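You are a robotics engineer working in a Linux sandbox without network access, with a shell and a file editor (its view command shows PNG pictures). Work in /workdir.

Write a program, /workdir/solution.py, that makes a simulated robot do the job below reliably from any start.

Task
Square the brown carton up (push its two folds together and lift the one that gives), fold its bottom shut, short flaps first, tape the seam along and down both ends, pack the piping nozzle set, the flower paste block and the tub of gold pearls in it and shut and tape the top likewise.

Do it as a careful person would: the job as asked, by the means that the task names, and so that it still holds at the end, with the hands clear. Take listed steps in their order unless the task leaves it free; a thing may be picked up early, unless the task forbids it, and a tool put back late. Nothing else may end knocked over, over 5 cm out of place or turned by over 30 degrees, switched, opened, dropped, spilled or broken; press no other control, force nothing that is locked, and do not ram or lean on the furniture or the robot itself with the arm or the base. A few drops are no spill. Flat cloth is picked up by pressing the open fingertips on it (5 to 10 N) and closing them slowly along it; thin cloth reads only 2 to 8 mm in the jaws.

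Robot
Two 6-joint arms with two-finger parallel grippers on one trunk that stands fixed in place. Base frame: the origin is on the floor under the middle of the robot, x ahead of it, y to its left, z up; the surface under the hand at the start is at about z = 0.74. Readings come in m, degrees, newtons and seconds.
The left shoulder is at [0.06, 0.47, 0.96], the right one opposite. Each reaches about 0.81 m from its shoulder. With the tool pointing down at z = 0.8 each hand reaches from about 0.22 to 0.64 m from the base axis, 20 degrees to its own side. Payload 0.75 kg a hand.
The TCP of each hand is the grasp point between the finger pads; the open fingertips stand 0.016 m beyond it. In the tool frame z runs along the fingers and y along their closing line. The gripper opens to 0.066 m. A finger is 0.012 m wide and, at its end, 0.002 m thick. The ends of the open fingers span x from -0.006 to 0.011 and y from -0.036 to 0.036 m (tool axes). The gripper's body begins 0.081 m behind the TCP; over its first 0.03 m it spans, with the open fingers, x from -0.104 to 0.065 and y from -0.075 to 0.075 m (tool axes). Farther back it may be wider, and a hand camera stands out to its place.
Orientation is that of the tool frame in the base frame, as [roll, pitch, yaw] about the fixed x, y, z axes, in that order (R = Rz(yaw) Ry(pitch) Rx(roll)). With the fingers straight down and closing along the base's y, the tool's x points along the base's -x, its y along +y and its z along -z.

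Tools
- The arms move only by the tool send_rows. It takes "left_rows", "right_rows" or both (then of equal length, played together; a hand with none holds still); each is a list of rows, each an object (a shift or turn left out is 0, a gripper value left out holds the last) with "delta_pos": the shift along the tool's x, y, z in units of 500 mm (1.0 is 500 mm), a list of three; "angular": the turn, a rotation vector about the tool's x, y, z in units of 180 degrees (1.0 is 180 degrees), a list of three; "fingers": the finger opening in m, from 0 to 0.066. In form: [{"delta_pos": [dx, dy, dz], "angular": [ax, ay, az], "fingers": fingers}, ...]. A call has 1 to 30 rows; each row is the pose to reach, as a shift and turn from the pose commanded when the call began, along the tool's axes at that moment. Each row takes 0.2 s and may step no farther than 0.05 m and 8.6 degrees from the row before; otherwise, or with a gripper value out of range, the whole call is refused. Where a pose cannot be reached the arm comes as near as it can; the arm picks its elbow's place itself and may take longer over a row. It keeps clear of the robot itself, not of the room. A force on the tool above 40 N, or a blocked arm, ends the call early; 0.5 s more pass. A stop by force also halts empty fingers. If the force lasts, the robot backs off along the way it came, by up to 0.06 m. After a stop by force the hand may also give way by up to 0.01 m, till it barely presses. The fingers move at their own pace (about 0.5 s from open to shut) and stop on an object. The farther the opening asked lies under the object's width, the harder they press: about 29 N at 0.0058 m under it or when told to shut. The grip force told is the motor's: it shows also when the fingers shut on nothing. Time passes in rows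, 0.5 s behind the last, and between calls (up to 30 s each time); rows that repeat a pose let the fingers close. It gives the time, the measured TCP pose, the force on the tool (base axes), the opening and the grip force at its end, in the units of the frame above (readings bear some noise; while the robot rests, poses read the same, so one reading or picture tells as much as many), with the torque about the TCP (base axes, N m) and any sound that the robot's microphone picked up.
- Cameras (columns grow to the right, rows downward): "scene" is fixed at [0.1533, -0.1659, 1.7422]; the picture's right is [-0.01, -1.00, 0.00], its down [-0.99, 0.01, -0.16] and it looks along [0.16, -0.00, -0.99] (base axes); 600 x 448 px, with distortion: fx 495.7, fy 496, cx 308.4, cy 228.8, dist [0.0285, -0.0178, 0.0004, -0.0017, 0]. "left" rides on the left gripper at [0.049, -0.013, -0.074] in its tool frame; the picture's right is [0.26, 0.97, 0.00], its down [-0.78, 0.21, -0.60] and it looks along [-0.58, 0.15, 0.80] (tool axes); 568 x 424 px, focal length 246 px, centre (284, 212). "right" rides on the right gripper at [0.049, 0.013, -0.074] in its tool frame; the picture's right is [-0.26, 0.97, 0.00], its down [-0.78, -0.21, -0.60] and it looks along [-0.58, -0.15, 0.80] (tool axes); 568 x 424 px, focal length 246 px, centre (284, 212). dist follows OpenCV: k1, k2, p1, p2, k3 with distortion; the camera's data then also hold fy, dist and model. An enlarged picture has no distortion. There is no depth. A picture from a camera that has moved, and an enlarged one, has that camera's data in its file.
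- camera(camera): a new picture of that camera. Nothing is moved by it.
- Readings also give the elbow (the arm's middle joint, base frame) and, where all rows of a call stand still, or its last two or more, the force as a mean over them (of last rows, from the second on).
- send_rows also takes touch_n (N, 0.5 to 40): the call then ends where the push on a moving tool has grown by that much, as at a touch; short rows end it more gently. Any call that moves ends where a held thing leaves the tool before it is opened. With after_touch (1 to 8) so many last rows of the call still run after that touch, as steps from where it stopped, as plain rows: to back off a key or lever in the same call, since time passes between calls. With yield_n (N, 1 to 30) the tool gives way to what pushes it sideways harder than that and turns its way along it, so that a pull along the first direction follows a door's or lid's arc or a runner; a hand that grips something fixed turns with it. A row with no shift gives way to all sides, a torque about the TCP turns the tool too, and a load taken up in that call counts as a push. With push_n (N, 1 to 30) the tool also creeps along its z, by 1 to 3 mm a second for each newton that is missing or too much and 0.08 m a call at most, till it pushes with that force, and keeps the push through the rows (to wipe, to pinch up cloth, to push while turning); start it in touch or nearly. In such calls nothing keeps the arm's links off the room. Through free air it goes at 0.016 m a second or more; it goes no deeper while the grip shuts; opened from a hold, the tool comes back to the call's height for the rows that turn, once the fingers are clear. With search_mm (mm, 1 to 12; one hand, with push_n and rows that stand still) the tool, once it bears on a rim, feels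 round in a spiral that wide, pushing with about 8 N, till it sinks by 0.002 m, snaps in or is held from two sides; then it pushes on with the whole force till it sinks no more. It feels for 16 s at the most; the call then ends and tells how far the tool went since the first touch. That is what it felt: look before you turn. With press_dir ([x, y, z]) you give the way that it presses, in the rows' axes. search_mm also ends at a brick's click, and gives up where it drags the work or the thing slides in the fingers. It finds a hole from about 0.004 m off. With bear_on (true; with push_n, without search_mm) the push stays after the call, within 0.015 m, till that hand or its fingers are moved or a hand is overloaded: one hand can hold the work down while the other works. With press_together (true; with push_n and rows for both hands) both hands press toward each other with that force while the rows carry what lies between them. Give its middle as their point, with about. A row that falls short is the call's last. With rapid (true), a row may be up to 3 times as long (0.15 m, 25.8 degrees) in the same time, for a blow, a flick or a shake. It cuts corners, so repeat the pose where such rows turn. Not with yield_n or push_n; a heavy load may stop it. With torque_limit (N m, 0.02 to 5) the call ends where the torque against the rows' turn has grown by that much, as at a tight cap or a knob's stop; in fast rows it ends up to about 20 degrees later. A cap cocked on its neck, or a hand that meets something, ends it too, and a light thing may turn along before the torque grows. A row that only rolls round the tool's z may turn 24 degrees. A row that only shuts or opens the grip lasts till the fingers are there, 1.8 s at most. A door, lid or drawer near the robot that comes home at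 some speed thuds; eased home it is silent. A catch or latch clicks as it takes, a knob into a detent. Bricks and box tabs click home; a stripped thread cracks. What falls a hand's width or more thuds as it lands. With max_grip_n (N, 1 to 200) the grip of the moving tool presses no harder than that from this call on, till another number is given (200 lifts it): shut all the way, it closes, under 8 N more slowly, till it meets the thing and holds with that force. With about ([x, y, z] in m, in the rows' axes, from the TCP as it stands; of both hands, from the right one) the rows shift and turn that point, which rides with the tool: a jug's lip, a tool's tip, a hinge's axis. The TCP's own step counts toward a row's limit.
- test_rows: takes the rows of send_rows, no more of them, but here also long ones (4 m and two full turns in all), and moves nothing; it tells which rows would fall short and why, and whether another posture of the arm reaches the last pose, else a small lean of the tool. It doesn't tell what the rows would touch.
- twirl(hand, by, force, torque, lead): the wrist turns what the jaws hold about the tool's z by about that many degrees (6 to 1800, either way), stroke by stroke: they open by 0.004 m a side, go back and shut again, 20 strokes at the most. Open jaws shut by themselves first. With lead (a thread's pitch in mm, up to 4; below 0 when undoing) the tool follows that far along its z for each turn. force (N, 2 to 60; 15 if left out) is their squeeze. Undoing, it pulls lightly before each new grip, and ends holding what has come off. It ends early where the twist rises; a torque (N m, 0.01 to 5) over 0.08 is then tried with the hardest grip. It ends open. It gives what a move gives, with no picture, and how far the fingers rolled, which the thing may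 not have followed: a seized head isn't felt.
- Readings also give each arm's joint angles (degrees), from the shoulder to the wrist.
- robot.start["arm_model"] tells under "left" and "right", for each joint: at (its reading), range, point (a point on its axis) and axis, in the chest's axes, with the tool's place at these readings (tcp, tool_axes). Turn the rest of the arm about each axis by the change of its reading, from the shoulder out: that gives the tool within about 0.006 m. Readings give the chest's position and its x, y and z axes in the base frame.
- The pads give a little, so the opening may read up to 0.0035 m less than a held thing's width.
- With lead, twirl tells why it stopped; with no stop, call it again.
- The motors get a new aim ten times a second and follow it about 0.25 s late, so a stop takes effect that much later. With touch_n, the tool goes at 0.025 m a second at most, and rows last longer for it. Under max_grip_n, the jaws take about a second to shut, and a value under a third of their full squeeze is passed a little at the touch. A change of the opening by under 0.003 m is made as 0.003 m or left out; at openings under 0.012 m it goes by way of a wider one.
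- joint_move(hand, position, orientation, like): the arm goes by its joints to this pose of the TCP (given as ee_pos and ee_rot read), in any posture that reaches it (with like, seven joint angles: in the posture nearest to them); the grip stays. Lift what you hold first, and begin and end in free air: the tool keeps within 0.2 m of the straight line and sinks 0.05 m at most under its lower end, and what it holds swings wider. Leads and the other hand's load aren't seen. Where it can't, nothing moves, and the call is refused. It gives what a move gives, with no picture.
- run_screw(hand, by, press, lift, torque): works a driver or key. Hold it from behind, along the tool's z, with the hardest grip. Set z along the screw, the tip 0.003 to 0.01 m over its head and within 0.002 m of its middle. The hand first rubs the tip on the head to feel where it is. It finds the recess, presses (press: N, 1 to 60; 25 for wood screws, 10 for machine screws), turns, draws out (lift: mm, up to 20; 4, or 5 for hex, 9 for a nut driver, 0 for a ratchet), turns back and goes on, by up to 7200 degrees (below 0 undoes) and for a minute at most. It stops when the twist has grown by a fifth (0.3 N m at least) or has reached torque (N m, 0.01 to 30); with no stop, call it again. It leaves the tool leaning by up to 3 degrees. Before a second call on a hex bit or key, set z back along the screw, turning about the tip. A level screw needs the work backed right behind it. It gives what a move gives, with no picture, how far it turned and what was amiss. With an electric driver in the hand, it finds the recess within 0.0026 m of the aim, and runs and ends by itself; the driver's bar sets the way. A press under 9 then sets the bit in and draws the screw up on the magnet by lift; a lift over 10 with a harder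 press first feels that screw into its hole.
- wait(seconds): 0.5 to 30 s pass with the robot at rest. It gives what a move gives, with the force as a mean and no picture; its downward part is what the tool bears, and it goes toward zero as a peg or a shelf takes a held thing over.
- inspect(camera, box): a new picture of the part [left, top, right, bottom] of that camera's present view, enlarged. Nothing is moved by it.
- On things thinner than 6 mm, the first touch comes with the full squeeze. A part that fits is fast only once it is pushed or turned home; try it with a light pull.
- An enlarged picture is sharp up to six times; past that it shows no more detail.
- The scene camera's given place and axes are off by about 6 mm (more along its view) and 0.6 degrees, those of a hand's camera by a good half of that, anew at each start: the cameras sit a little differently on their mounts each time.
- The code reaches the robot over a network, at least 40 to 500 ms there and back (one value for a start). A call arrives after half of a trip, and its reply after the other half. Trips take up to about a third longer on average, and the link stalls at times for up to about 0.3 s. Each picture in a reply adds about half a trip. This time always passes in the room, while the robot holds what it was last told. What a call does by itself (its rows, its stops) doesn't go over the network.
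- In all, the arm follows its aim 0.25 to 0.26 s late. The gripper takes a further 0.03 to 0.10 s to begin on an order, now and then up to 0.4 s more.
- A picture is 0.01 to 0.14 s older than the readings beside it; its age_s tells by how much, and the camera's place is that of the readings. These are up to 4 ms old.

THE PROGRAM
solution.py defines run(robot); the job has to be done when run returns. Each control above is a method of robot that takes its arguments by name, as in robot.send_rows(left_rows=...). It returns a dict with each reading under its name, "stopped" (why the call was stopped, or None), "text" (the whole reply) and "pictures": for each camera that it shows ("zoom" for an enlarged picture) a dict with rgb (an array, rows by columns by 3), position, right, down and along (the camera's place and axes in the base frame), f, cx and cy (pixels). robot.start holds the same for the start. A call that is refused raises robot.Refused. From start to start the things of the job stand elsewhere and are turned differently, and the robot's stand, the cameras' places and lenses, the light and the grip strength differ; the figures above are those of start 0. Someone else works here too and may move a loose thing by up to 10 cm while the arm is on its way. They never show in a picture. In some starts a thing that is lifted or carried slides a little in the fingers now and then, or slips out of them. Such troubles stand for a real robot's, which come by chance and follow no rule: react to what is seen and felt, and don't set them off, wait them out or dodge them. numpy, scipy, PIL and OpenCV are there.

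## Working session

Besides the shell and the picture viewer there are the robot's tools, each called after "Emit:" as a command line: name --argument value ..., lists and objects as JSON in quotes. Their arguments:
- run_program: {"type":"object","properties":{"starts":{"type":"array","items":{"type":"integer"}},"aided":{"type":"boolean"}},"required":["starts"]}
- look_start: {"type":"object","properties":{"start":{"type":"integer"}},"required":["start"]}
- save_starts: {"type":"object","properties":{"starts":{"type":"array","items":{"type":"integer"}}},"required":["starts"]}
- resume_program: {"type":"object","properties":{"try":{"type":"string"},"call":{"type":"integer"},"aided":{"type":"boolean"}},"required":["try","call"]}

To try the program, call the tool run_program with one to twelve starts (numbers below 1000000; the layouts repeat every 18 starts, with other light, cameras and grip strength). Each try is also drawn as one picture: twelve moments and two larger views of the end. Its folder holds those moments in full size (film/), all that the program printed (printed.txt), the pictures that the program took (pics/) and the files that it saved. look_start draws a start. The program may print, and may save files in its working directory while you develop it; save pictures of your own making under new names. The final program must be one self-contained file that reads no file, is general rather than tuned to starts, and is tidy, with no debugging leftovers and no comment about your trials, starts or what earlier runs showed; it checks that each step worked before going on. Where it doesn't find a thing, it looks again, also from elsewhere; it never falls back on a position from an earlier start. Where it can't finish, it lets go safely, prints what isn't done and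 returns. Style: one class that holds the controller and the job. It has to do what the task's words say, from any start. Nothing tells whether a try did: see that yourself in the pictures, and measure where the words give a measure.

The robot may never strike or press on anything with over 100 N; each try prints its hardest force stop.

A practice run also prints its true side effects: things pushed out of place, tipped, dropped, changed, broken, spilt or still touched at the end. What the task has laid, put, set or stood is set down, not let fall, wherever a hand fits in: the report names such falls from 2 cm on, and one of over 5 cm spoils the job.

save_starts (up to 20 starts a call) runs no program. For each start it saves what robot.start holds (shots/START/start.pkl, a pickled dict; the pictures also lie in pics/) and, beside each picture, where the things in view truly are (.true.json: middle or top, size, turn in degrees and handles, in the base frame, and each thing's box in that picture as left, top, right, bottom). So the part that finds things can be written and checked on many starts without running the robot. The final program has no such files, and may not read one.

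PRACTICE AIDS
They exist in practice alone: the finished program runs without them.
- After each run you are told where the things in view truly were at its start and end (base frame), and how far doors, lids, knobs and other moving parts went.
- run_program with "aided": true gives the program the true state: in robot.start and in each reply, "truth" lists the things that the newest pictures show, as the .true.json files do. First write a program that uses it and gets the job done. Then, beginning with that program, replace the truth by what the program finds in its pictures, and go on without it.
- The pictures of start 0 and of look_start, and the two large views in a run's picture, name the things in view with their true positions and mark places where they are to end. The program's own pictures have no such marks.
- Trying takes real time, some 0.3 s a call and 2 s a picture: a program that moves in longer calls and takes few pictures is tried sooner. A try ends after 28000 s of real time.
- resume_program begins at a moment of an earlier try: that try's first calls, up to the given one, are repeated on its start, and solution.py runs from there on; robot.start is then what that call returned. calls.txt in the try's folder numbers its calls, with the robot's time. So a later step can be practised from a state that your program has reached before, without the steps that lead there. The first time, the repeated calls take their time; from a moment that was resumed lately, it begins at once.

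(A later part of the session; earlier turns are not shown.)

```bash
cd /workdir && cat src/e_items.py && cat src/j_job.py && cat src/z_run.py
```

```text
    # ------------------------------------------------------------ the three things

    def check_item(self, name):
        self.check_grip("left", ITEMS[name][1] - 0.007, ITEMS[name][1] + 0.005, f"the {name}")

    def pick(self, name, grasp):
        """Takes a thing up, a little way; grasp(place) is the hand's goal on it. Returns that goal."""
        def above(place):
            hold = grasp(place)
            return shifted(hold, 0.03 * Z - 0.05 * hold.R[:, 2])

        hold = grasp(self.hover("left", name, above))
        self.go(left=[shifted(hold, 0.03 * Z), hold], step=0.012)
        self.grip("left", 0.0)
        self.check_item(name)
        self.load["left"], hold = (ITEMS[name][3], ZERO), hold._replace(fingers=None)
        self.way_down = [{"left": shifted(hold, up * Z)} for up in (0.2, 0.02, 0)]
        self.go(left=shifted(hold, 0.02 * Z), step=0.007, rest=2)
        self.check_item(name)
        return hold

    def release(self, name):
        self.check_item(name)
        self.load["left"], self.way_down = (0.0, ZERO), None
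        self.grip("left", OPEN)

    def park(self, name):
        """Sets a thing aside on a free place, its length along y."""
        def grasp_at(point, along, lean, tilt=0):
            return Goal(point, axes(-Z, along) @ spin(Y, lean) @ spin(X, tilt), OPEN)

        def grasps(place):
            ways = [heading(place[2] + a) for a in range(0, 360, 30 if name == TUB else 180)]
            options = []
            for along, lean, tilt, raised in product(ways, (0, 12, -12, 25, -25, 35, -35, 43, -43), (0, 7, -7, 12, -12, 18, -18), (0, 0.005)):
                hold = grasp_at(vec(*place[:2], height + raised), along, lean, tilt)
                if workable("left", hold, 0.0005):
                    for way in (Y, -Y):
                        down = grasp_at(vec(*free, height + raised), way, lean)._replace(fingers=None)
                        roll = inverse("left", *hold[:2])[5], inverse("left", *down[:2])[5]
                        if workable("left", down):
                            awkward = abs(lean) / 12 + abs(tilt) / 4 + raised / 0.004 + abs(roll[0] - roll[1]) / 2 + abs(roll[0]) / 4
                            options.append((awkward + max(0, 0.009 - base_gap(hold)) / 0.001, hold, down))
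            if not options:
                self.seek(name, closely=True)
                raise Setback(f"the {name} is out of reach")
            return min(options, key=lambda o: o[0])[1:]

        height, others = TABLE + ITEMS[name][2] - 0.002, [self.places[other][:2] for other in ITEMS if other != name]
        free = max(self.parking, key=lambda spot: min(0.085, *(np.linalg.norm(spot - other) for other in others)))
        hold = self.pick(name, lambda place: grasps(place)[0])
        down = grasps(self.places[name])[1]
        self.go(left=shifted(hold, 0.08 * Z), step=0.02)
        self.go(left=shifted(down, 0.08 * Z), by_joints=True, step=0.025)
        self.go(left=shifted(down, 0.02 * Z), step=0.02)
        self.go(left=shifted(down, -0.002 * Z), step=0.008)
        self.release(name)
        self.places[name] = np.r_[free, 90]
        self.go(left=shifted(down, 0.1 * Z))

    def pack(self, name, side):
        """Sets a thing down in the carton: in the middle (side 0), or towards one end, tilted to keep the gripper off that wall."""
        _, width, height, _ = ITEMS[name]
        grasp = Goal(vec(-0.012 * abs(side), 0, height - 0.002), axes(-Z, X) @ spin(Y, -22))

        def hand(foot, R, fingers=None):
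            return Goal(foot + R @ grasp.p, R @ grasp.R, fingers)

        def on_table(place):
            return hand(vec(*place[:2], TABLE), spin(Z, 90 if name == TUB else place[2] % 180), OPEN)

        def handy(place):
            return workable("left", on_table(place)) and (name == TUB or abs(place[2] % 180 - 90) < 40)

        def checked(place):
            self.expect(handy(place), f"the {name} lies awkwardly")
            return on_table(place)

        def inside(up, share):
            R, edge = spin(box.v, 24 * side * share) @ axes(Z, box.v), side * width / 2
            pivot = box.at(0.062 * side * share - edge, -0.018 if side else -0.03, up - LONG_HINGE + CARD)
            return hand(pivot + R @ (edge * Y), R)

        if not handy(self.places[name]):
            self.park(name)
        box = self.view_carton("left")
        hold = self.pick(name, checked)
        self.go(left=shifted(hold, 0.2 * Z), step=0.02)
        self.confirm_carton()
        self.check_item(name)
        way_in = [shifted(inside(0.2, 0), 0.01 * box.v), inside(0.12, 0), inside(0.07, 0.1), inside(0.035, 0.65), inside(0.012, 1)]
        self.go(left=way_in[0], step=0.025, rest=1)
        self.settle("left")
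        self.go(left=way_in[1:], step=0.012, turn=4, rest=1)
        self.go(left=inside(-0.001, 1), step=0.005)
        self.release(name)
        self.go(left=way_in[::-1], step=0.018)

    # ------------------------------------------------------------ the job

    def depth(self):
        """How far ahead the table is free: the x of the leaflet's foot, behind the carton's right end."""
        x, y, turn = self.places[LEAFLET]
        return x + (-0.2 - y) / tand(turn)

    def spot(self, purpose):
        """Where the carton is to stand, so that the hands and the gun have room between the base and the leaflet."""
        upright = self.box is not None and self.box.centre[2] == ON_BOTTOM
        cramped, roomy = SPOTS[purpose, upright]
        x, y, turn = cramped + np.subtract(roomy, cramped) * np.clip((self.depth() - 0.483) / 0.11, 0, 1)
        return Carton(vec(max(x, self.depth() - 0.343), y, ON_BOTTOM if upright else ON_FLAPS), heading(turn))

    def prepare(self):
        """Finds everything, and clears the middle of the table."""
        self.wake()
        self.tube = np.r_[self.attempt(self.calibrate), 2]
        for name in (LEAFLET, GUN, *ITEMS):
            self.attempt(self.seek, name, tries=2)
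        self.rest(*HANDS)
        x = max(0.335, self.depth() - 0.315)
        self.parking = [vec(x + dx, y) for dx, y in ((0.18, 0.345), (0.09, 0.345), (0.17, 0.25), (0.0, 0.345), (0.08, 0.25), (0.26, 0.3))]
        for name in (PASTE, NOZZLES, TUB):
            self.attempt(self.park, name, tries=4, hands=["left"])
        self.rest("left")
        self.attempt(self.ready_gun, hands=["right"])

    def seal_bottom(self):
        self.attempt(self.start_fold)
        self.seal()

    def fill(self):
        self.attempt(self.carry_open, self.spot("packing"), BENDS, (-15, -30, -38, -38, -30))
        self.view_carton(*HANDS)
        for name, side in ((NOZZLES, 1), (PASTE, -1), (TUB, 0)):
            self.attempt(self.pack, name, side, tries=4, hands=["left"])

    def seal_top(self):
        self.attempt(self.carry_open, self.spot("folding"), HOLDS, (-15, 0, 8, 0))
        self.seal()

    def steps(self):
        return [("clear the table", self.prepare),
                ("square the carton up", lambda: self.attempt(self.square_up, tries=5)),
                ("shut and tape its bottom", self.seal_bottom),
                ("turn it over", lambda: self.attempt(self.turn_over)),
                ("pack the three things", self.fill),
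                ("shut and tape its top", self.seal_top),
                ("put the tape gun back", lambda: self.attempt(self.return_gun, hands=["right"]))]

    def take_steps(self, steps):
        """Takes the steps in their order; if one cannot be done, lets go and tells what is left."""
        for done, (_, step) in enumerate(steps):
            try:
                step()
            except Setback as setback:
                print(f"Giving up, as {setback}. Not done: {'; '.join(what for what, _ in steps[done:])}.")
                return self.back_off(*HANDS)

    def run(self):
        *work, tidying = self.steps()
        self.take_steps(work)
        if self.home is not None:
            self.take_steps([tidying])
        self.back_off(*HANDS)


def run(robot):
    CartonJob(robot).run()
```

```bash
cd /workdir && cat src/c_ctrl.py
```

```text
class Setback(Exception):
    """A step did not come out as it should."""


class CartonJob:
    def __init__(self, robot):
        self.robot = robot
        self.now = robot.start
        self.errors = {"scene": np.zeros(6), "left": np.zeros(12), "right": np.zeros(12)}
        self.scene = view_of(robot.start["pictures"]["scene"]) if "scene" in robot.start.get("pictures", {}) else None
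        self.overhead = self.scene is None or unit(self.scene.p - vec(0.35, -0.05, 0.8))[2] > sind(60)   # else only the hands' cameras are used
        self.sent = {h: self.read_pose(h) for h in HANDS}   # the pose last commanded
        self.want = {h: Goal(*self.pose(h)) for h in HANDS}  # the state last aimed at
        self.model = {h: self.joints(h) for h in HANDS}     # its joint angles
        self.drag = {h: np.zeros(6) for h in HANDS}         # which way each joint last moved
        self.trim = {h: np.zeros(6) for h in HANDS}
        self.load = {h: (0.0, ZERO) for h in HANDS}         # weight carried and its centre (tool axes)
        self.heard = ""
        self.way_down = None                                # stations by which what is carried can be set down again
        self.places = {}                                    # where the things lie: x, y, bearing
        self.home = None                                    # where the tape gun belongs
        self.tube = None                                    # the carton while it lies: x, y, bearing, shear
        self.box = None                                     # the carton, once it stands
        self.slack = set()                                  # hands whose push a stop has undone
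        self.astray = set(HANDS)                            # hands whose commanded pose is not exactly known
        self.fold_heights = cycle((0.009, 0.0072, 0.0105))  # where a fingertip tries to push the flat carton's fold

    # ------------------------------------------------------------ controller

    def call(self, name, **arguments):
        try:
            reply = getattr(self.robot, name)(**arguments)
        except self.robot.Refused as refusal:
            return {"stopped": f"refused: {refusal}"}
        if "left_ee_pos" in reply:
            self.now = reply
            self.heard += str(reply.get("heard") or "")
            self.astray |= {h for h in HANDS if f"{h} hand out of reach" in reply["text"]}
        return reply

    def read_pose(self, hand):
        return vec(*self.now[hand + "_ee_pos"]), Rotation.from_euler("xyz", self.now[hand + "_ee_rot"], degrees=True).as_matrix()

    def read_joints(self, hand):
        return np.radians(np.delete(self.now[hand + "_joint angles"], 2))

    def joints(self, hand):
        return self.read_joints(hand) + self.errors[hand][:6]

    def pose(self, hand):
        return forward(hand, self.joints(hand))[:2]

    def tip(self, hand):
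        """Where the point of the hand is that its goal refers to."""
        p, R = self.pose(hand)
        return p + R @ self.want[hand].at

    def opening(self, hand):
        return self.now[hand + "_opening"]

    def command(self, hand, goal, q, drag):
        """The pose to ask for so that the soft arm comes to rest at the goal and exerts its force."""
        weight, centre = self.load[hand]
        wrench = np.r_[goal.force + weight * Z, np.cross(goal.R @ goal.at, goal.force) + np.cross(goal.R @ centre, weight * Z)]
        load, own = jacobian(hand, q).T @ wrench, own_weight(hand, q)
        torque = load + SAG * own + (FRICTION + LOAD_FRICTION * np.abs(load + own)) * drag
        return forward(hand, q + torque / STIFFNESS + self.trim[hand] - self.errors[hand][:6])[:2]

    def plan(self, paths, step, turn, by_joints):
        """Cuts the hands' paths into rows of equal number: (leg, {hand: (goal, joints)})."""
        here = {h: (self.want[h], self.model[h]) for h in paths}
        rows = []
        for leg in range(max(map(len, paths.values()))):
            ends = {h: path[min(leg, len(path) - 1)] for h, path in paths.items()}
            ways, count = {}, 1
            for h, end in ends.items():
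                start, q = here[h]
                ways[h] = (start, q, turn_between(start.R, end.R), inverse(h, end.p, end.R))
                count = max(count, np.linalg.norm(end.p - start.p) / step, np.degrees(np.linalg.norm(ways[h][2])) / turn,
                            np.linalg.norm(end.force - start.force) / 2.5,
                            np.degrees(np.abs(ways[h][3] - q).max()) / turn if by_joints else 0)
            count = int(np.ceil(count - 1e-6))
            for k in np.arange(1, count + 1) / count:
                for h, end in ends.items():
                    start, q0, rotation, q1 = ways[h]
                    if by_joints:
                        q = q0 + (q1 - q0) * k
                        p, R = forward(h, q)[:2]
                    else:
                        p, R = start.p + (end.p - start.p) * k, start.R @ Rotation.from_rotvec(rotation * k).as_matrix()
                        q = inverse(h, p, R, here[h][1])
                    here[h] = (end._replace(p=p, R=R, force=start.force + (end.force - start.force) * k), q)
                rows.append((leg, dict(here)))
        return rows

    def play(self, rows, options):
        """Sends planned rows. Returns the leg on which the robot stopped and why, or None."""
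        hands, last, queue = list(rows[0][1]), dict(self.sent), []
        for leg, row in rows:
            aims = {}
            for h, (goal, q) in row.items():
                self.drag[h] = np.clip(self.drag[h] + (q - self.model[h]) / 0.004, -1, 1)
                self.want[h], self.model[h] = goal, q
                aims[h] = self.command(h, goal, q, self.drag[h])
            turns = {h: turn_between(last[h][1], aims[h][1]) for h in hands}
            parts = int(max(max(np.linalg.norm(aims[h][0] - last[h][0]) / 0.0495,
                                np.degrees(np.linalg.norm(turns[h])) / 8.5) for h in hands)) + 1
            for k in np.arange(1, parts + 1) / parts:
                queue.append((leg, {h: (last[h][0] + (aims[h][0] - last[h][0]) * k,
                                        last[h][1] @ Rotation.from_rotvec(turns[h] * k).as_matrix(),
                                        row[h][0].fingers) for h in hands}))
            last.update(aims)
        self.slack -= set(hands)
        for first in range(0, len(queue), 30):
            batch, arguments = queue[first:first + 30], dict(options)
            for h in hands:
                p0, R0 = self.sent[h]
                arguments[h + "_rows"] = [
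                    {"delta_pos": (R0.T @ (p - p0) / 0.5).tolist(), "angular": (turn_between(R0, R) / np.pi).tolist(),
                     **({} if fingers is None else {"fingers": float(fingers)})} for p, R, fingers in (r[h] for _, r in batch)]
                self.sent[h] = batch[-1][1][h][:2]
            why = self.call("send_rows", **arguments)["stopped"]
            if why:
                leg = min(batch, key=lambda r: sum(np.linalg.norm(r[1][h][0] - self.read_pose(h)[0]) for h in hands))[0]
                self.take_stop(hands)
                return leg, why
        return None

    def take_stop(self, moving):
        """After a stop the robot holds both hands about where they are."""
        self.astray = set(HANDS)
        for h in HANDS:
            self.sent[h] = self.read_pose(h)
            if h in moving:
                self.want[h], self.model[h] = Goal(*self.pose(h), at=self.want[h].at), self.joints(h)
            else:
                self.slack.add(h)

    def move(self, left=None, right=None, step=0.03, turn=7.5, rest=0, by_joints=False, firm=False, **options):
        """Leads one or both hands through goals; if firm, also on after a jolt. Returns why it was stopped, or None."""
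        paths = {h: [g] if isinstance(g, Goal) else list(g) for h, g in zip(HANDS, (left, right)) if g is not None}
        for h in paths if by_joints else ():
            self.trim[h] = np.zeros(6)
            self.retie(h)
        for _ in range(4):
            paths.update({h: [self.want[h]._replace(fingers=None)] for h in self.slack if h not in paths})
            rows = self.plan(paths, step, turn, by_joints)
            stop = self.play(rows + rows[-1:] * rest, options)
            if stop is None:
                for h in paths if by_joints else ():
                    self.retie(h, np.linalg.norm(self.pose(h)[0] - self.want[h].p) > 0.016)
                return None
            leg, why = stop
            if not ("left the tool" in why and not any(self.load[h][0] for h in paths) or firm and "limit" in why):
                break
            paths = {h: path[min(leg, len(path) - 1):] for h, path in paths.items()}
        return why

    def go(self, left=None, right=None, **how):
        """A move that must not be stopped."""
        why = self.move(left, right, **how)
        if why:
            raise Setback(why.split(";")[0])

    def go_through(self, stations, **how):
        """Leads the hands through stations, each a goal by hand."""
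        self.go(**{h: [s[h] for s in stations] for h in stations[0]}, **how)

    def grip(self, hand, fingers, **options):
        self.move(**{hand: self.want[hand]._replace(fingers=fingers)}, rest=3, **options)
        return self.opening(hand)

    def expect(self, holds, otherwise):
        if not holds:
            raise Setback(otherwise)

    def check_grip(self, hand, least, most, what):
        self.expect(least < self.opening(hand) < most, f"{what} is not in the jaws")

    def settle(self, *hands, within=0.002):
        """Takes out what is left of the error of hands that stand in free air."""
        off = [h for h in hands if np.linalg.norm(self.pose(h)[0] - self.want[h].p) > within]
        for h in off:
            self.trim[h] = np.clip(self.trim[h] + self.model[h] - self.joints(h), -0.012, 0.012)
            self.model[h] = self.joints(h)
        if off:
            self.move(**{h: self.want[h] for h in off}, rest=1)

    def feel(self, way, reach, **goals):
        """Leads hands to their goals and on along a way, till each meets something. Returns how far each has got."""
        trail, got = {h: [] for h in goals}, {}
        for ahead in np.arange(0, reach, 0.0035):
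            seeking = [h for h in goals if h not in got]
            self.go(**{h: shifted(goals[h], ahead * way) for h in seeking}, step=0.007 if ahead else 0.015)
            for h in seeking:
                gone = (self.tip(h) - goals[h].p - goals[h].R @ goals[h].at) @ way
                trail[h].append(vec(ahead - gone, -way @ self.now[h + "_contact_force"], self.opening(h)))
                lag, push, spread = trail[h][-1] - np.min(trail[h], 0)
                if lag > (0.002 if push > 12 else 0.0042) or self.load[h][0] and spread > 0.0008:
                    got[h] = gone
            if len(got) == len(goals):
                return got
        raise Setback("the hand meets nothing where it should")

    def tie(self, hand, p, R, q):
        """Commands a pose outright; the rows that follow then count from a known one."""
        if self.call("joint_move", hand=hand, position=p.tolist(), like=np.insert(np.degrees(q), 2, 0).tolist(),
                     orientation=Rotation.from_matrix(R).as_euler("xyz", degrees=True).tolist())["stopped"]:
            self.take_stop([hand])
        else:
            self.sent[hand] = p, R
            self.astray.discard(hand)

    def retie(self, hand, anyway=False):
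        if anyway or hand in self.astray:
            self.tie(hand, *self.sent[hand], self.read_joints(hand))

    def wake(self):
        """Takes both hands out of the view."""
        for h, (p, R, *_) in REST.items():
            self.tie(h, p, R, inverse(h, p, R))
            self.want[h], self.model[h] = Goal(*self.pose(h)), self.joints(h)

    def rest(self, *hands):
        self.go(**{h: REST[h] for h in hands}, by_joints=True)

    def back_off(self, *hands):
        """Sets down what is still carried, opens the hands and takes them up and away."""
        stations, self.way_down = self.way_down, None
        if stations and any(self.load[h][0] == 0 or self.opening(h) > 0.015 for h in stations[0]):
            if any(self.pose(h)[0][2] > stations[1][h].p[2] + 0.02 for h in stations[0]):
                self.move(**{h: shifted(self.want[h], max(0.0, goal.p[2] - self.want[h].p[2]) * Z - 0.04 * outward(h, self.want[h].p))
                             for h, goal in stations[0].items()}, step=0.015, firm=True)
                self.move(**stations[0], by_joints=True, turn=5, firm=True)
            self.move(**stations[1], step=0.02)
            self.move(**stations[2], step=0.008)
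        for h in hands:
            self.load[h] = (0.0, ZERO)
        self.move(**{h: Goal(*self.pose(h)) for h in hands}, step=0.008)
        self.move(**{h: Goal(*self.pose(h), OPEN) for h in hands}, rest=3)
        self.move(**{h: shifted(self.want[h], -0.04 * self.want[h].R[:, 2]) for h in hands}, step=0.02)
        self.move(**{h: shifted(self.want[h], max(0.0, 1.03 - self.want[h].p[2]) * Z) for h in hands}, step=0.025)
        self.move(**{h: REST[h] for h in hands}, by_joints=True)

    def attempt(self, step, *arguments, tries=3, hands=HANDS):
        """Does a step, and begins it anew if it goes wrong."""
        for left_over in reversed(range(tries)):
            try:
                return step(*arguments)
            except Setback as setback:
                print(f"{step.__name__}: {setback}")
                if not left_over:
                    raise
                self.back_off(*hands)

    def snap(self, camera):
        """A new picture, with the camera where the robot believes it to be."""
        return view_of(self.call("camera", camera=camera)["pictures"][camera])

    def snap_close(self, point, radius):
        """An enlarged picture of the scene round a point."""
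        height, width = self.scene.rgb.shape[:2]
        half = np.minimum(self.scene.f[0] * radius / np.linalg.norm(point - self.scene.p) * vec(4 / 3, 1), vec(width, height) / 2 - 1)
        middle = np.clip(project(self.scene, point), half, vec(width, height) - 1 - half)
        box = np.round(np.r_[middle - half, middle + half]).astype(int).tolist()
        return view_of(self.call("inspect", camera="scene", box=box)["pictures"]["zoom"])

    def look(self, camera="scene", point=None, radius=0.2):
        """A new picture, with the camera where it truly is."""
        view = self.snap(camera) if point is None else self.snap_close(point, radius)
        if camera != "scene":
            return true_view(view, camera, self.read_joints(camera), self.errors[camera])
        view = past_base(true_view(view, camera, None, self.errors[camera]))
        return blanked(view, [solid for h in HANDS for solid in arm_solids(h, self.joints(h))])
```

```bash
cd /workdir && cat src/b_things.py && cat tools/tubchk.py && cat tools/env2.py && cat tools/dev2.py && cat x/all.py
```

```text
# ---------------------------------------------------------------- the things

HALF_LENGTH, HALF_WIDTH, CARD = 0.105, 0.075, 0.0035    # the carton, inside
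SHORT_HINGE, LONG_HINGE, FLAP = 0.047, 0.051, 0.075     # hinges above its middle, length of the flaps
SLOT = 0.002                                            # a flap is shorter than its wall at each side
ON_FLAPS, ON_BOTTOM = TABLE + 0.126, TABLE + 0.0545     # height of its middle


FRONT, LEFT, BACK, RIGHT = range(4)                     # walls and flaps, by where they stand

# How a hand pinches a flap: how far from its middle, and leaning how much along it towards its camera's side.
Pinch = namedtuple("Pinch", "hand flap along lean")
HOLD_FRONT, HOLD_BACK = Pinch("right", FRONT, -0.045, -25), Pinch("left", BACK, 0.045, 25)
HOLDS, BENDS = (HOLD_FRONT, HOLD_BACK), (Pinch("right", FRONT, -0.04, 8), Pinch("left", BACK, 0.045, 8))
BEND_LEFT = Pinch("right", LEFT, 0.0, -15)

# Where the carton stands (x, y, bearing) on a cramped and on a roomy table, by purpose and by whether it is upright.
SPOTS = {("folding", False): ((0.325, -0.078, 134), (0.337, -0.078, 137)),
         ("closing", False): ((0.312, -0.15, 131), (0.34, -0.132, 136)),
         ("taping", False): ((0.32, -0.15, 134), (0.345, -0.135, 139)),
         ("turning", False): ((0.34, -0.01, 175), (0.34, -0.01, 175)),
         ("packing", True): ((0.335, 0.05, 140), (0.335, 0.05, 140)),
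         ("folding", True): ((0.32, -0.11, 125), (0.35, -0.075, 137)),
         ("closing", True): ((0.31, -0.16, 129), (0.352, -0.15, 133)),
         ("taping", True): ((0.315, -0.16, 131), (0.355, -0.15, 135))}


class Carton(namedtuple("Carton", "centre u flaps shear", defaults=((0, 0, 0, 0), 90.0))):
    """A standing carton: u runs along its seam to the left, v across it to the back; its upper flaps' angles."""

    @property
    def v(self):
        return np.cross(self.u, Z)

    def at(self, along, across, up):
        return self.centre + along * self.u + across * self.v + up * Z

    def hinge(self, flap):
        """The middle of an upper flap's hinge, and the outward normal of its wall."""
        slant = sind(self.shear) * self.v - cosd(self.shear) * self.u
        side = 1 if flap in (LEFT, BACK) else -1
        if flap in (FRONT, BACK):
            return self.centre + side * HALF_WIDTH * slant + LONG_HINGE * Z, side * self.v
        return self.centre + side * HALF_LENGTH * self.u + SHORT_HINGE * Z, side * np.cross(Z, slant)

    def on_flap(self, flap, angle, radius, along=0.0, off=CARD / 2):
        """A point on an upper flap at this angle: so far from its hinge, along it and off its inner face."""
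        hinge, out = self.hinge(flap)
        sideways = self.u if flap in (FRONT, BACK) else np.cross(out, Z) * np.sign(out @ self.u)
        return hinge + along * sideways + radius * (Z * cosd(angle) - out * sind(angle)) + off * (out * cosd(angle) + Z * sind(angle))

    def folded(self, flap, angle):
        return self._replace(flaps=tuple(angle if k == flap else a for k, a in enumerate(self.flaps)))

    def near(self, other, distance, degrees):
        return np.linalg.norm(self.centre - other.centre) < distance and self.u @ other.u > cosd(degrees)

    def moved(self, x):
        return self._replace(centre=vec(x[0], x[1], self.centre[2]), u=heading(x[2]))

    def blocks(self):
        lower = (0 if self.centre[2] > ON_BOTTOM + 0.03 else 90,) * 4
        return [b @ np.array([self.u, self.v, Z]) + self.centre for b in carton_blocks(self.shear, lower, self.flaps)]


def carton_blocks(shear=90.0, bottom=(0, 0, 0, 0), top=(0, 0, 0, 0)):
    """Walls and flaps (front, left, back, right; flaps in degrees from open) in the carton's own axes:
    x along the front wall to the left, y from it to the back wall, z from bottom to top."""
    slant = vec(-cosd(shear), sind(shear), 0)
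    corner, blocks = -HALF_LENGTH * X - HALF_WIDTH * slant, []
    for i, (way, length, hinge) in enumerate([(X, 2 * HALF_LENGTH, LONG_HINGE), (slant, 2 * HALF_WIDTH, SHORT_HINGE),
                                              (-X, 2 * HALF_LENGTH, LONG_HINGE), (-slant, 2 * HALF_WIDTH, SHORT_HINGE)]):
        out = np.cross(way, Z)
        blocks.append(block(corner - hinge * Z, length * way, 2 * hinge * Z, CARD * out))
        for end, angle in ((-Z, bottom[i]), (Z, top[i])):
            blocks.append(block(corner + hinge * end + SLOT * way, (length - 2 * SLOT) * way,
                                FLAP * (end * cosd(angle) - out * sind(angle)), CARD * (out * cosd(angle) + end * sind(angle))))
        corner = corner + length * way
    return blocks


def lying_shape(x):
    """The carton on its front wall; x: that wall's middle (x, y), the bearing of its length, the shear."""
    u = heading(x[2])
    R = np.column_stack([u, Z, np.cross(u, Z)])
    middle = vec(x[0], x[1], TABLE + CARD) + R @ vec(-cosd(x[3]), sind(x[3]), 0) * HALF_WIDTH
    return [b @ R.T + middle for b in carton_blocks(x[3])]


def flat_shape(x):
    return lying_shape(np.r_[x[:3], 2.0])



NOZZLES, PASTE, TUB, GUN, LEAFLET = "piping nozzle set", "flower paste block", "tub of gold pearls", "tape gun", "leaflet"
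LEAFLET_LEAN = 30
ITEMS = {NOZZLES: (0.09, 0.052, 0.04, 1.0), PASTE: (0.085, 0.05, 0.034, 2.0), TUB: (0.048, 0.048, 0.064, 0.8)}  # size, weight

# The tape gun, in its own axes from the middle of its roll: x towards the nose, z out of its upper side as it lies.
GUN_LOAD, GUN_LEVEL = (5.2, vec(0.032, -0.015, -0.1)), TABLE + 0.029    # its weight, and where the wrist feels that
ROLLER, GUN_GRIP, HANDLE_TOP = vec(0.1055, -0.0625, 0), vec(-0.0815, -0.0275, -0.003), vec(-0.1255, -0.0275, 0.016)
ROLLING = LONG_HINGE + CARD + 0.012                     # the roller on the shut flaps, above the carton's middle
GUN_BODY = np.array([c + r * heading(a) + z * Z for c, r in ((ZERO, 0.054), (ROLLER, 0.012), (vec(-0.178, -0.0275, 0), 0.011))
                     for a in range(0, 360, 30) for z in (-0.028, 0.028)])


def gun_grasp(gun, slant):
    """The hand on the handle of the gun as it lies at (x, y, bearing): upright, to drag it, or with the
    camera towards its nose and the fingers slanting that way, which keeps it from sagging when lifted."""
    R = spin(Z, gun[2])
    return Goal(vec(*gun[:2], GUN_LEVEL) + R @ GUN_GRIP, R @ (axes(-Z, -X) if slant is None else axes(vec(sind(slant), 0, -cosd(slant)), X)))


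def leaflet_gap(leaflet, points):
    """How far points stay from the leaflet, whose foot has its middle at (x, y, bearing)."""
    x, y, z = ((points - vec(*leaflet[:2], TABLE)) @ spin(Z, leaflet[2])).T
    return np.max([z * sind(LEAFLET_LEAN) - y * cosd(LEAFLET_LEAN), np.abs(x) - 0.21, z - 0.265], 0).min()
import warnings; warnings.simplefilter('ignore')
exec(open('/workdir/tools/env2.py').read())
import re
from multiprocessing import Pool
what=sys.argv[1]; N={'tub':TUB,'tape':GUN,'flow':PASTE,'pipi':NOZZLES}[what]; TN='red tape gun' if N==GUN else N
f=f'/workdir/out/set_{what}.pkl'
if not os.path.exists(f):
    D=[]
    for r in sorted(glob.glob('/workdir/runs/06[12]_*')+glob.glob('/workdir/runs/07[02-9]_*')):
        run=os.path.basename(r)
        if not os.path.exists(r+'/out.txt') or not os.path.exists(r+'/log.pkl'): continue
        txt=open(r+'/out.txt').read(); ns=[int(x) for x in re.findall(r'(\d+) (?:hover|seek) '+what,txt)]; m=re.search(r'cal \[(.*?)\]',txt)
        if not m: continue
        shift=np.array(m[1].split(),float)[:2]/1e3
        ns+={('072_start108','tub'):[57,59,61,63,65,67,69,71],('072_start31','tape'):[40,42,44,46,48],('072_start138','tape'):[33,35]}.get((run,what),[])
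        for l,p in shots(run):
            T={t['name']:t for t in l[3] or []}
            if l[0] in ns and TN in T:
                c=l[2]['camera']; t=T[TN]; at=vec(*t['centre'])+(spin(Z,t['yaw'])@vec(.0365,.0105,0) if N==GUN else 0)
                try: E=calib(run)[c]
                except Exception: continue
                D.append((run[:3]+'_'+run[9:]+c[0]+str(l[0]),p,(c,None if c=='scene' else qof(l,c)),E,at[:2]+shift,t['tilt']))
    pickle.dump(D,open(f,'wb'))
D=pickle.load(open(f,'rb'))
if N==GUN: D=[d for k,d in enumerate(D) if k%3==0 or d[0].startswith('072')]
def one(d):
    n,p,cq,E,c,tilt=d; v=true_view(loadview(p),*cq,E); out=[n,tilt]
    for name in [N]+([TOPPLED] if N==TUB and 'TOPPLED' in globals() else []):
        x,q=find_pattern(v,name,c-0.07,c+0.07); out+=[float(q),np.linalg.norm(x[:2]-c)*1e3,x[2]]
    return out
with Pool(2) as P: Q=P.map(one,D)
up=[q for q in Q if q[1]<20]
print(len(up),'q pct',np.percentile([q[2] for q in up],[0,5,10,25,50]).round(2),'err pct',np.percentile([q[3] for q in up],[50,90,100]).round(1))
fmt=lambda q:q[0]+' '+' '.join('q%.2f e%.0f b%.0f'%tuple(q[k:k+3]) for k in range(2,len(q),3))
for q in sorted(up,key=lambda q:q[2])[:10]: print(fmt(q))
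print('far:',*[fmt(q) for q in up if q[3]>9],sep='\n  ')
if len(Q[0])>5: print('closest calls:',*[fmt(q) for q in sorted(up,key=lambda q:q[2]-q[5])[:6]],sep='\n  ')
print('lying:',*[fmt(q) for q in Q if q[1]>=20],sep='\n  ')
import glob,json,pickle,os,sys
open('/tmp/allsrc.py','w').write(''.join(open(_f).read() for _f in sorted(glob.glob('/workdir/src/[a-y]_*.py')))); exec(compile(open('/tmp/allsrc.py').read(),'/tmp/allsrc.py','exec'))
from PIL import Image
np.set_printoptions(precision=4,suppress=True,linewidth=220)
def mm(a): return np.round(np.asarray(a)*1e3).astype(int)
def loadpic(path):
    c=json.load(open(path.replace('.png','.json'))); c['rgb']=np.array(Image.open(path).convert('RGB')); return c
def loadview(path): return view_of(loadpic(path))
def loadlog(run): return pickle.load(open(f'/workdir/runs/{run}/log.pkl','rb'))
def truth_of(log):
    T={}
    for l in log:
        if l[1] in('camera','inspect'):
            for t in l[3] or []: T.setdefault(t['name'].replace('brown carton ',''),t)
    return T
def flat_world(c,yaw):
    u=heading(yaw+180); R=np.column_stack([u,Z,np.cross(u,Z)]); o=level(c)+(TABLE+CARD)*Z+R@(HALF_WIDTH*vec(-cosd(2),sind(2),0))
    return [b@R.T+o for b in carton_blocks(2)]
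def draw(view,pix,col=(0,255,0),k=2,im=None):
    im=cv2.resize(view.rgb,None,fx=k,fy=k,interpolation=cv2.INTER_CUBIC) if im is None else im
    for p in pix:
        if np.isfinite(p).all(): cv2.circle(im,tuple(np.round(((p+.5)*k-.5)*8).astype(int)),10,col,-1,cv2.LINE_AA,3)
    return im
def save(ims,ncol=2,path='/workdir/out/m.png'):
    h=max(i.shape[0] for i in ims); w=max(i.shape[1] for i in ims); o=np.zeros((h*((len(ims)+ncol-1)//ncol),w*ncol,3),np.uint8)
    for n,i in enumerate(ims): o[n//ncol*h:n//ncol*h+i.shape[0],n%ncol*w:n%ncol*w+i.shape[1]]=i
    Image.fromarray(o).save(path)
def shots(run):
    """(log entry, path) of each picture the program took"""
    L=[l for l in loadlog(run) if l[1] in('camera','inspect')]
    F=sorted((f for f in glob.glob(f'/workdir/runs/{run}/pics/*.png') if not os.path.basename(f).startswith('000')),key=lambda f:int(os.path.basename(f).split('_')[0]))
    return list(zip(L,F[len(F)-len(L):] if len(F)>len(L) else F))
def dview(d):
    v=true_view(loadview(d['file']),d['cam'],d['q'],d['E'][d['cam']])
    return blanked(v,[s for h in HANDS for s in arm_solids(h,d['arms'][h])]) if 'arms' in d else v
def data(): return pickle.load(open('/workdir/out/data.pkl','rb'))
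def rect(v,c,ex,ey,hx,hy,res):
    a,b=np.meshgrid(np.arange(-hx,hx,res)+res/2,np.arange(hy,-hy,-res)-res/2)
    return np.nan_to_num(sample(v.rgb.astype(np.float32),project(v,c+a[...,None]*ex+b[...,None]*ey))).astype(np.uint8)

def qof(l,h): return np.radians(np.delete(l[4][h+'_joint angles'],2))
def calib(run):
    """the run's calibration, from its state or worked out again"""
    st=sorted(glob.glob(f'/workdir/runs/{run}/state_*.pkl'))
    if st: return pickle.load(open(st[0],'rb'))['errors']
    f=f'/workdir/runs/{run}/E.pkl'
    if not os.path.exists(f):
        S=shots(run); want={h:[inverse(h,*looking_at(h,vec(.39,-.15,.745),*a)[:2]) for a in SURVEY] for h in HANDS}; sh=[]
        for h in HANDS:
            for q in want[h]:
                l,p=min(((l,p) for l,p in S if l[2]['camera']==h and l[0]<40),key=lambda x:np.abs(qof(x[0],h)-q).sum()); sh.append((loadview(p),h,qof(l,h)))
        t=truth_of(loadlog(run)); t=t.get('brown carton'); flat=np.r_[t['centre'][:2],wrap(t['yaw']+180)]
        pickle.dump(solve_errors(sh,flat)[0],open(f,'wb'))
    return pickle.load(open(f,'rb'))
def tview(run,l,p):
    c=l[2]['camera']; return true_view(loadview(p),c,None if c=='scene' else qof(l,c),calib(run)[c])

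import pickle, sys
np.set_printoptions(precision=4,suppress=True,linewidth=220)
def mm(a): return np.round(np.asarray(a)*1e3).astype(int)
import builtins
_OUT=[]
def print(*a,end='\n',**k):
    _OUT.append(' '.join(map(str,a))+end)
    if Dev.last and Dev.last.dry: builtins.print(*a,end=end)
class Dev(CartonJob):
    last=None
    def __init__(s,robot,state=None):
        Dev.last=s
        s.truth={}; s.seen=[]; s.n=0; s.log=[]; s.dry=robot.__class__.__name__=='F'
        super().__init__(robot)
        if state: s.__dict__.update({k:v for k,v in state.items() if k not in('dry',)}); s.want={h:Goal(*g) for h,g in s.want.items()}; s.revive()
        s.eat(robot.start)
        if s.dry and __import__('os').environ.get('SIDEWAYS'): s.overhead=False
    def revive(s):
        for k,v in list(s.__dict__.items()):
            if isinstance(v,dict) and '__nt' in v: s.__dict__[k]=globals()[v['__nt']](*v['v'])
    def eat(s,r):
        for t in r.get('truth',[]) or []: s.truth[t['name'].replace('brown carton ','')]=t
        if r.get('pictures'): s.seen=[t['name'].replace('brown carton ','') for t in r.get('truth',[]) or []]
    def call(s,name,**kw):
        r=super().call(name,**kw); s.n+=1; s.eat(r)
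        if 'left_ee_pos' in r and name not in('camera','inspect'):
            s.log.append((s.n,name,dict(s.sent),{k:v for k,v in r.items() if k not in('pictures','text','truth')},{h:tuple(g) for h,g in s.want.items()},{h:d.copy() for h,d in s.drag.items()}))
            if name=='joint_move' and s.n>2: print('tie',kw['hand'][0],end=' ')
            extra=[l for l in r['text'].split('\n') if l and not l.startswith(('stops so far','stopped','clock','left_','right_','chest','left joints allow','right joints allow'))]
            if extra: print('!'+' '.join(extra).replace('heard: ','')[:110],end=' ')
            if r['stopped']: print('  STOP',s.n,r['stopped'][11:70])
        elif name in('camera','inspect'): s.log.append((s.n,name,kw,r.get('truth'),{k:v for k,v in s.now.items() if k not in('pictures','text','truth')}))
        return r
    def mark(s,name):
        name='%d%s'%(s.stage,name)
        d={k:({'__nt':type(v).__name__,'v':tuple(v)} if hasattr(v,'_fields') else v) for k,v in s.__dict__.items() if k not in('robot','now','log','scene')}; d['scene']={'__nt':'View','v':tuple(s.scene._replace(rgb=np.zeros(s.scene.rgb.shape[:2]+(0,),np.uint8)))}; d['want']={h:tuple(g) for h,g in s.want.items()}
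        pickle.dump(d,open(f'state_{name}.pkl','wb')); print('MARK',name,s.n,'t%.0f'%s.now['clock']); s.dump()
    def dump(s): pickle.dump(s.log,open('log.pkl','wb')); open('out.txt','w').write(''.join(_OUT))
    def rep(s,*hs):
        for h in hs:
            p,R=s.pose(h); g=s.want[h]
            print(f"{s.n} {h[0].upper()} p{mm(p)} e{mm(p-g.p)} a{np.round(np.degrees(R@turn_between(g.R,R)))} F{np.round(s.now[h+'_contact_force']).astype(int)} o{s.opening(h)*1e3:.1f} q{np.round(np.degrees(s.joints(h))).astype(int)}")
    def note(s,what,*hs):
        if s.verbose: print(s.n,what,*[f"{h[0].upper()}e{mm(s.pose(h)[0]-s.want[h].p)}o{s.opening(h)*1e3:.0f}" for h in hs])
    verbose=True; gunshots=((5.5,0),(2,8),(0.5,7)); stage=0; walls=[cycle((0,1,0,0,1,0)).__next__]
    def show(s,w,span):
        if s.dry or not s.truth: return
        s.pic(); t=s.truth.get('brown carton',{'centre':[0,0,0]}); print(s.n,w,'sh',s.shear(),'t',t.get('tilt'),'y',t.get('yaw'),'c',mm(t['centre']),s.flapstr(),'d',mm(span-np.linalg.norm(s.tip('left')-s.tip('right'))) if span else '',*[f"{h[0].upper()}e{mm(s.pose(h)[0]-s.want[h].p)}" for h in HANDS])
    def trace(s,angle,r,d,lead):
        if s.verbose: print(f'{angle:.0f}/r{r*1e3:.0f}/d{d*1e3:.0f}/l{np.linalg.norm(lead)*1e3:.0f}',end=' ')
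    def tcarton(s,guess):
        C,u,a,w,th=s.boxf(); u=unit(level(u)); return Carton(C,u*np.sign(u@guess.u),guess.flaps,th)
    def side_look(s):
        s.view_carton(*HANDS)
        for k,v in enumerate(s.sights(s.box.centre,0.22,HANDS)):
            if not s.dry and k: b,q=fit_carton(v,s.box); print(s.n,'side',mm(b.centre-s.box.centre),'%.1f'%wrap(bearing(b.u)-bearing(s.box.u)),'%.2f'%q)
    def note_view(s,view,f):
        s.views=getattr(s,'views',0)+1
        if view.f[0]<300 or f[1]<0.6: print('v%s%.2f'%('h' if view.f[0]<300 else 's',f[1]),end=' ')
    def find_carton(s,guess,hands):
        if s.dry:
            for v in s.sights(guess.centre,0.22,hands):
                if s.overhead: break
            return guess
        b=CartonJob.find_carton(s,guess,hands)
        try: t=s.tcarton(guess); print(s.n,'box',mm(b.centre[:2]),'g%.0f'%(bearing(b.u)-90),'err',mm(b.centre-t.centre),'%.1f'%wrap(bearing(b.u)-bearing(t.u)),'sh%.0f/%.0f'%(b.shear,t.shear),np.round(b.flaps).astype(int),'s%.2f'%s.share,s.flapstr())
        except Exception as e: print(s.n,'box',mm(b.centre[:2]),'g%.0f'%(bearing(b.u)-90),'s%.2f'%s.share,'no truth')
        return b
    def look(s,*a,**k): return s.scene if s.dry else CartonJob.look(s,*a,**k)
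    def find_tube(s,guess):
        if s.dry: list(s.sights(vec(*guess[:2],TABLE+0.05)-0.04*heading(guess[2]),.3,HANDS)); return np.r_[guess[:3],87 if s.squared else 2]
        x=CartonJob.find_tube(s,guess)
        try: e=np.round((x-np.r_[s.tflat(),s.shear()])*[1e3,1e3,1,1])
        except Exception: e='?'
        print(s.n,'tube',np.round(x*[1e3,1e3,1,1]),'err',e,'s%.2f'%s.share); return x
    squared=False
    def square(s,l): CartonJob.square(s,l); s.squared=True
    def slide_flat(s,f,t): CartonJob.slide_flat(s,f,t); s.slid=t
    def find_flat(s,near): return s.slid if s.dry else CartonJob.find_flat(s,near)
    def calibrate(s):
        if s.dry: list(s.sights(vec(*TABLE_MIDDLE,TABLE),.3,HANDS)); return s.tflat()
        f=CartonJob.calibrate(s)
        try: print(s.n,'cal',np.round((f-s.tflat())*[1e3,1e3,1]))
        except Exception: pass
        return f
    def tplace(s,n):
        t=s.truth[{GUN:'red tape gun',LEAFLET:'carton leaflet'}.get(n,n)]; c=vec(*t['centre'])
        c=c+{GUN:spin(Z,t['yaw'])@vec(.0365,.0105,0),LEAFLET:-0.0965*heading(t['yaw']+90)}.get(n,ZERO); return np.r_[c[:2],t['yaw']]
    def seek(s,n,closely=False):
        if s.dry: qs=iter((1.0,1.2,0.3,2.5,2.5,2.5) if not s.overhead else (2,2,2,2)); globals()['find_pattern']=lambda v,n,*a:(s.places.get(n,s.tplace(n)),next(qs))
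        CartonJob.seek(s,n,closely)
    def sight_roll(s,held): return held if s.dry else CartonJob.sight_roll(s,held)
    def note_roll(s,off,q): print(s.n,'roll',mm([off@s.box.u,off@s.box.v]),'%.1f'%q,end=' ')
    def hover(s,h,n,above):
        if s.dry: globals()['find_pattern']=lambda v,n,*a:(s.places[n],2.5)
        return CartonJob.hover(s,h,n,above)
    def confirm(s,*a):
        if not s.dry: CartonJob.confirm(s,*a)
    def gauge_gun(s,held,upright=False): return held if s.dry else CartonJob.gauge_gun(s,held,upright)
    def note_found(s,w,n,p,q):
        try: e=p-s.tplace(n); e[2]=0 if n==TUB else wrap(e[2],180); e=np.round(e*[1e3,1e3,1]).astype(int)
        except Exception: e='?'
        print(s.n,w,n[:4],e,'%.1f'%q)
    def note_share(s,q): s.share=q
    def note_confirm(s,d,a,b): print(s.n,'conf',np.round(d*[1e3,1e3,1]).astype(int),'%.2f %.2f'%(a,b))
    def note_tape(s,h,a,b): print(s.n,'tape',h[0],np.round(np.nan_to_num(a,nan=-.1)*10).astype(int),np.round(np.nan_to_num(b,nan=-.1)*10).astype(int))
    def note_glide(s,a,b): print('%.1f/%.1f'%(a*1e3,b*1e3),end=' ')
    def feel(s,way,reach,**g):
        if s.dry: s.go(**{h:shifted(x,0.012*way) for h,x in g.items()}); return {h:0.012 for h in g}
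        r=CartonJob.feel(s,way,reach,**g); print(s.n,'felt',*[mm(x) for x in r.values()],end=' '); return r
    def note_span(s,d): print(s.n,'span',mm(d))
    def note_gun(s,a,b,q): print(s.n,'held',np.round(np.degrees(turn_between(a[1],b[1]))),mm(a[1].T@(b[0]+b[1]@ROLLER-a[0]-a[1]@ROLLER)),'%.1f'%q)
    def tgunpose(s,R0):
        t=s.truth['red tape gun']; c=vec(*t['centre']); h=vec(*t['handles'][0])
        def res(w):
            Rg=Rotation.from_rotvec(w).as_matrix()@R0; x=Rg[:,0]; a=np.radians(t['yaw'])
            return np.r_[(c+Rg@vec(-0.094,-0.017,0)-h)/0.0005,(np.degrees(np.arccos(Rg[2,2]))-t['tilt'])/0.4,(x[0]*np.sin(a)-x[1]*np.cos(a))/0.008,w/0.08]
        w=least_squares(res,np.zeros(3)).x; Rg=Rotation.from_rotvec(w).as_matrix()@R0; return c+Rg@vec(.0365,.0105,0),Rg,w
    gk=None
    def gunshow(s,w,box,seat):
        if s.dry: return
        w=tuple(w)+(0,0)[len(w)-3:]; p,R=s.pose('right'); M=np.array([box.u,box.v,Z]); rd=mm(M@(p+R@seat[0]-box.centre)); key=(round(w[2]),round(w[3],1),w[4])
        if key!=s.gk or key[0]==-55 and key[1]<0: print('\n',s.n,'T%d/%g/%g'%key,end=' ')
        print('%d,%d>%d,%d,%d'%(*mm(w[:2]),*rd)+('o%.1f'%(s.opening('right')*1e3) if key[1] else ''),end=' ')
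        new=key!=s.gk; s.gk=key
        if not s.truth or not (new and key[1:] in s.gunshots or key[0]==-55 and key[1]<0 and s.walls[0]()): return
        s.pic(); s.pic('right') if 'red tape gun' not in s.seen else 0; c,Rg,w=s.tgunpose(R@seat[1])
        try: t=s.tcarton(box); tc=mm(M@(t.centre-box.centre)),round(wrap(bearing(t.u)-bearing(box.u)))
        except Exception: t,tc=box,''
        print('TRUE',mm(np.array([t.u,t.v,Z])@(c+Rg@ROLLER-t.centre)),'th%.0f'%np.degrees(np.arctan2(Rg[:,0]@box.u,-Rg[2,0])),'dw',np.round(np.degrees(Rg.T@w)).astype(int),'box',*tc,end=' ')
    def flapstr(s):
        return ' '.join(''.join(w[0] for w in k.split()[:2]).upper()+'%.0f'%s.truth[k]['now'] for k in sorted(s.seen) if 'flap' in k and abs(s.truth[k]['now'])>2.5)
    def opening(s,h):
        o=CartonJob.opening(s,h); f=s.want[h].force
        return 0.0218+(0.0022 if f@s.box.u<-4 else 0.0012 if f@s.box.u>4 else 0) if s.dry and h=='right' and s.load[h][0]>3 else o
    def expect(s,*a):
        if not s.dry: CartonJob.expect(s,*a)
    def pose(s,h):
        if not(getattr(s,'dry',0) and hasattr(s,'want') and 'trim' in s.__dict__): return CartonJob.pose(s,h)
        g=s.want[h]
        if h=='right' and s.load[h][0]>3:
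            M=np.array([s.box.u,s.box.v,Z]); x=M@(g.p+g.R@g.at-s.box.centre); d=vec(.1205,.087,.0665)-np.abs(x)
            if d.min()>0 and x[2]>-0.03: k=0 if d[0]<d[2] else 2; return g.p+M[k]*np.sign(x[k])*d[k],g.R
        return g.p,g.R
    def tflat(s):
        if s.dry and 'brown carton' not in s.truth:
            t=s.truth['inside']; u=heading(t['yaw']+180); return np.r_[(vec(*t['top'])+0.045*np.cross(u,Z))[:2],bearing(u)]
        t=s.truth['brown carton']; return np.r_[t['centre'][:2],wrap(t['yaw']+180)]
    def shear(s):
        T=s.truth; return next((T[k]['now'] if k!='back wall' else 180-T[k]['now'] for k in('left wall','right wall','back wall') if k in s.seen),-1)
    def pic(s,cam='scene',box=None):
        if box is None: return s.call('camera',camera=cam)['pictures'][cam]
        return s.call('inspect',camera=cam,box=[int(b) for b in box])['pictures']['zoom']
    def zoom(s,p,half=0.2):
        if not hasattr(s,'cam0'): s.cam0={k:v for k,v in (s.robot.start.get('pictures',{}).get('scene') or s.pic()).items() if k!='rgb'}
        c=s.cam0; d=np.array(p)-c['position']; z=d@c['along']; u=c['f']*(d@c['right'])/z+c['cx']; v=c['f']*(d@c['down'])/z+c['cy']; w=c['f']*half/z
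        return s.pic('scene',[max(0,u-w*4/3),max(0,v-w),min(599,u+w*4/3),min(447,v+w)])
    def tr(s,items=False):
        o=[]
        for k in s.seen:
            t=s.truth[k]
            if 'now' in t and (abs(t['now'])<0.5 or k in('back wall','right wall') and 'left wall' in s.seen): continue
            if 'now' in t: o.append(''.join(w[0] for w in k.split()).upper().rstrip('F')+f"={t['now']:.0f}" if 'flap' in k else f"{k[0].upper()}W={t['now']:.0f}")
            elif k in('brown carton','red tape gun') or items and k in ITEMN: o.append(f"{k[-3:]}{mm(t['centre'])}y{t['yaw']:.0f}t{t['tilt']:.0f}")
        print('   T',' '.join(sorted(o)))
    def boxf(s):
        T={k:s.truth[k] for k in s.seen}
        a=-unit(sum(vec(*T[k]['axis']) for k in T if k.endswith('wall')))
        u=unit(sum(g*vec(*T[k]['axis']) for k,g in(('front bottom flap',1),('back bottom flap',-1),('front top flap',-1),('back top flap',1)) if k in T))
        u=unit(u-a*(u@a)); w=np.cross(a,u)
        th=T['left wall']['now'] if 'left wall' in T else T['right wall']['now'] if 'right wall' in T else 180-T['back wall']['now']
        return vec(*T['brown carton']['centre'])+0.00175*w+0.075*(-cosd(th)*u+sind(th)*w),u,a,w,th
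    def tbox(s,guess):
        s.pic(); s.tr()
        if s.dry: return guess
        C,u=s.boxf()[:2]; u=unit(level(u)); return Carton(C,u*np.sign(u@guess.u))
    def job(s,first=None,last=99):
        for k,(what,step) in enumerate(s.steps()):
            if k<(s.stage if first is None else first) or k>last: continue
            s.stage=k; step(); s.stage=k+1; s.mark('')
ITEMN=('piping nozzle set','flower paste block','tub of gold pearls')
def U(g): return heading(g+90)
def run(robot):
    b=Dev(robot,STATE); b.job(); b.rest(*HANDS)
```

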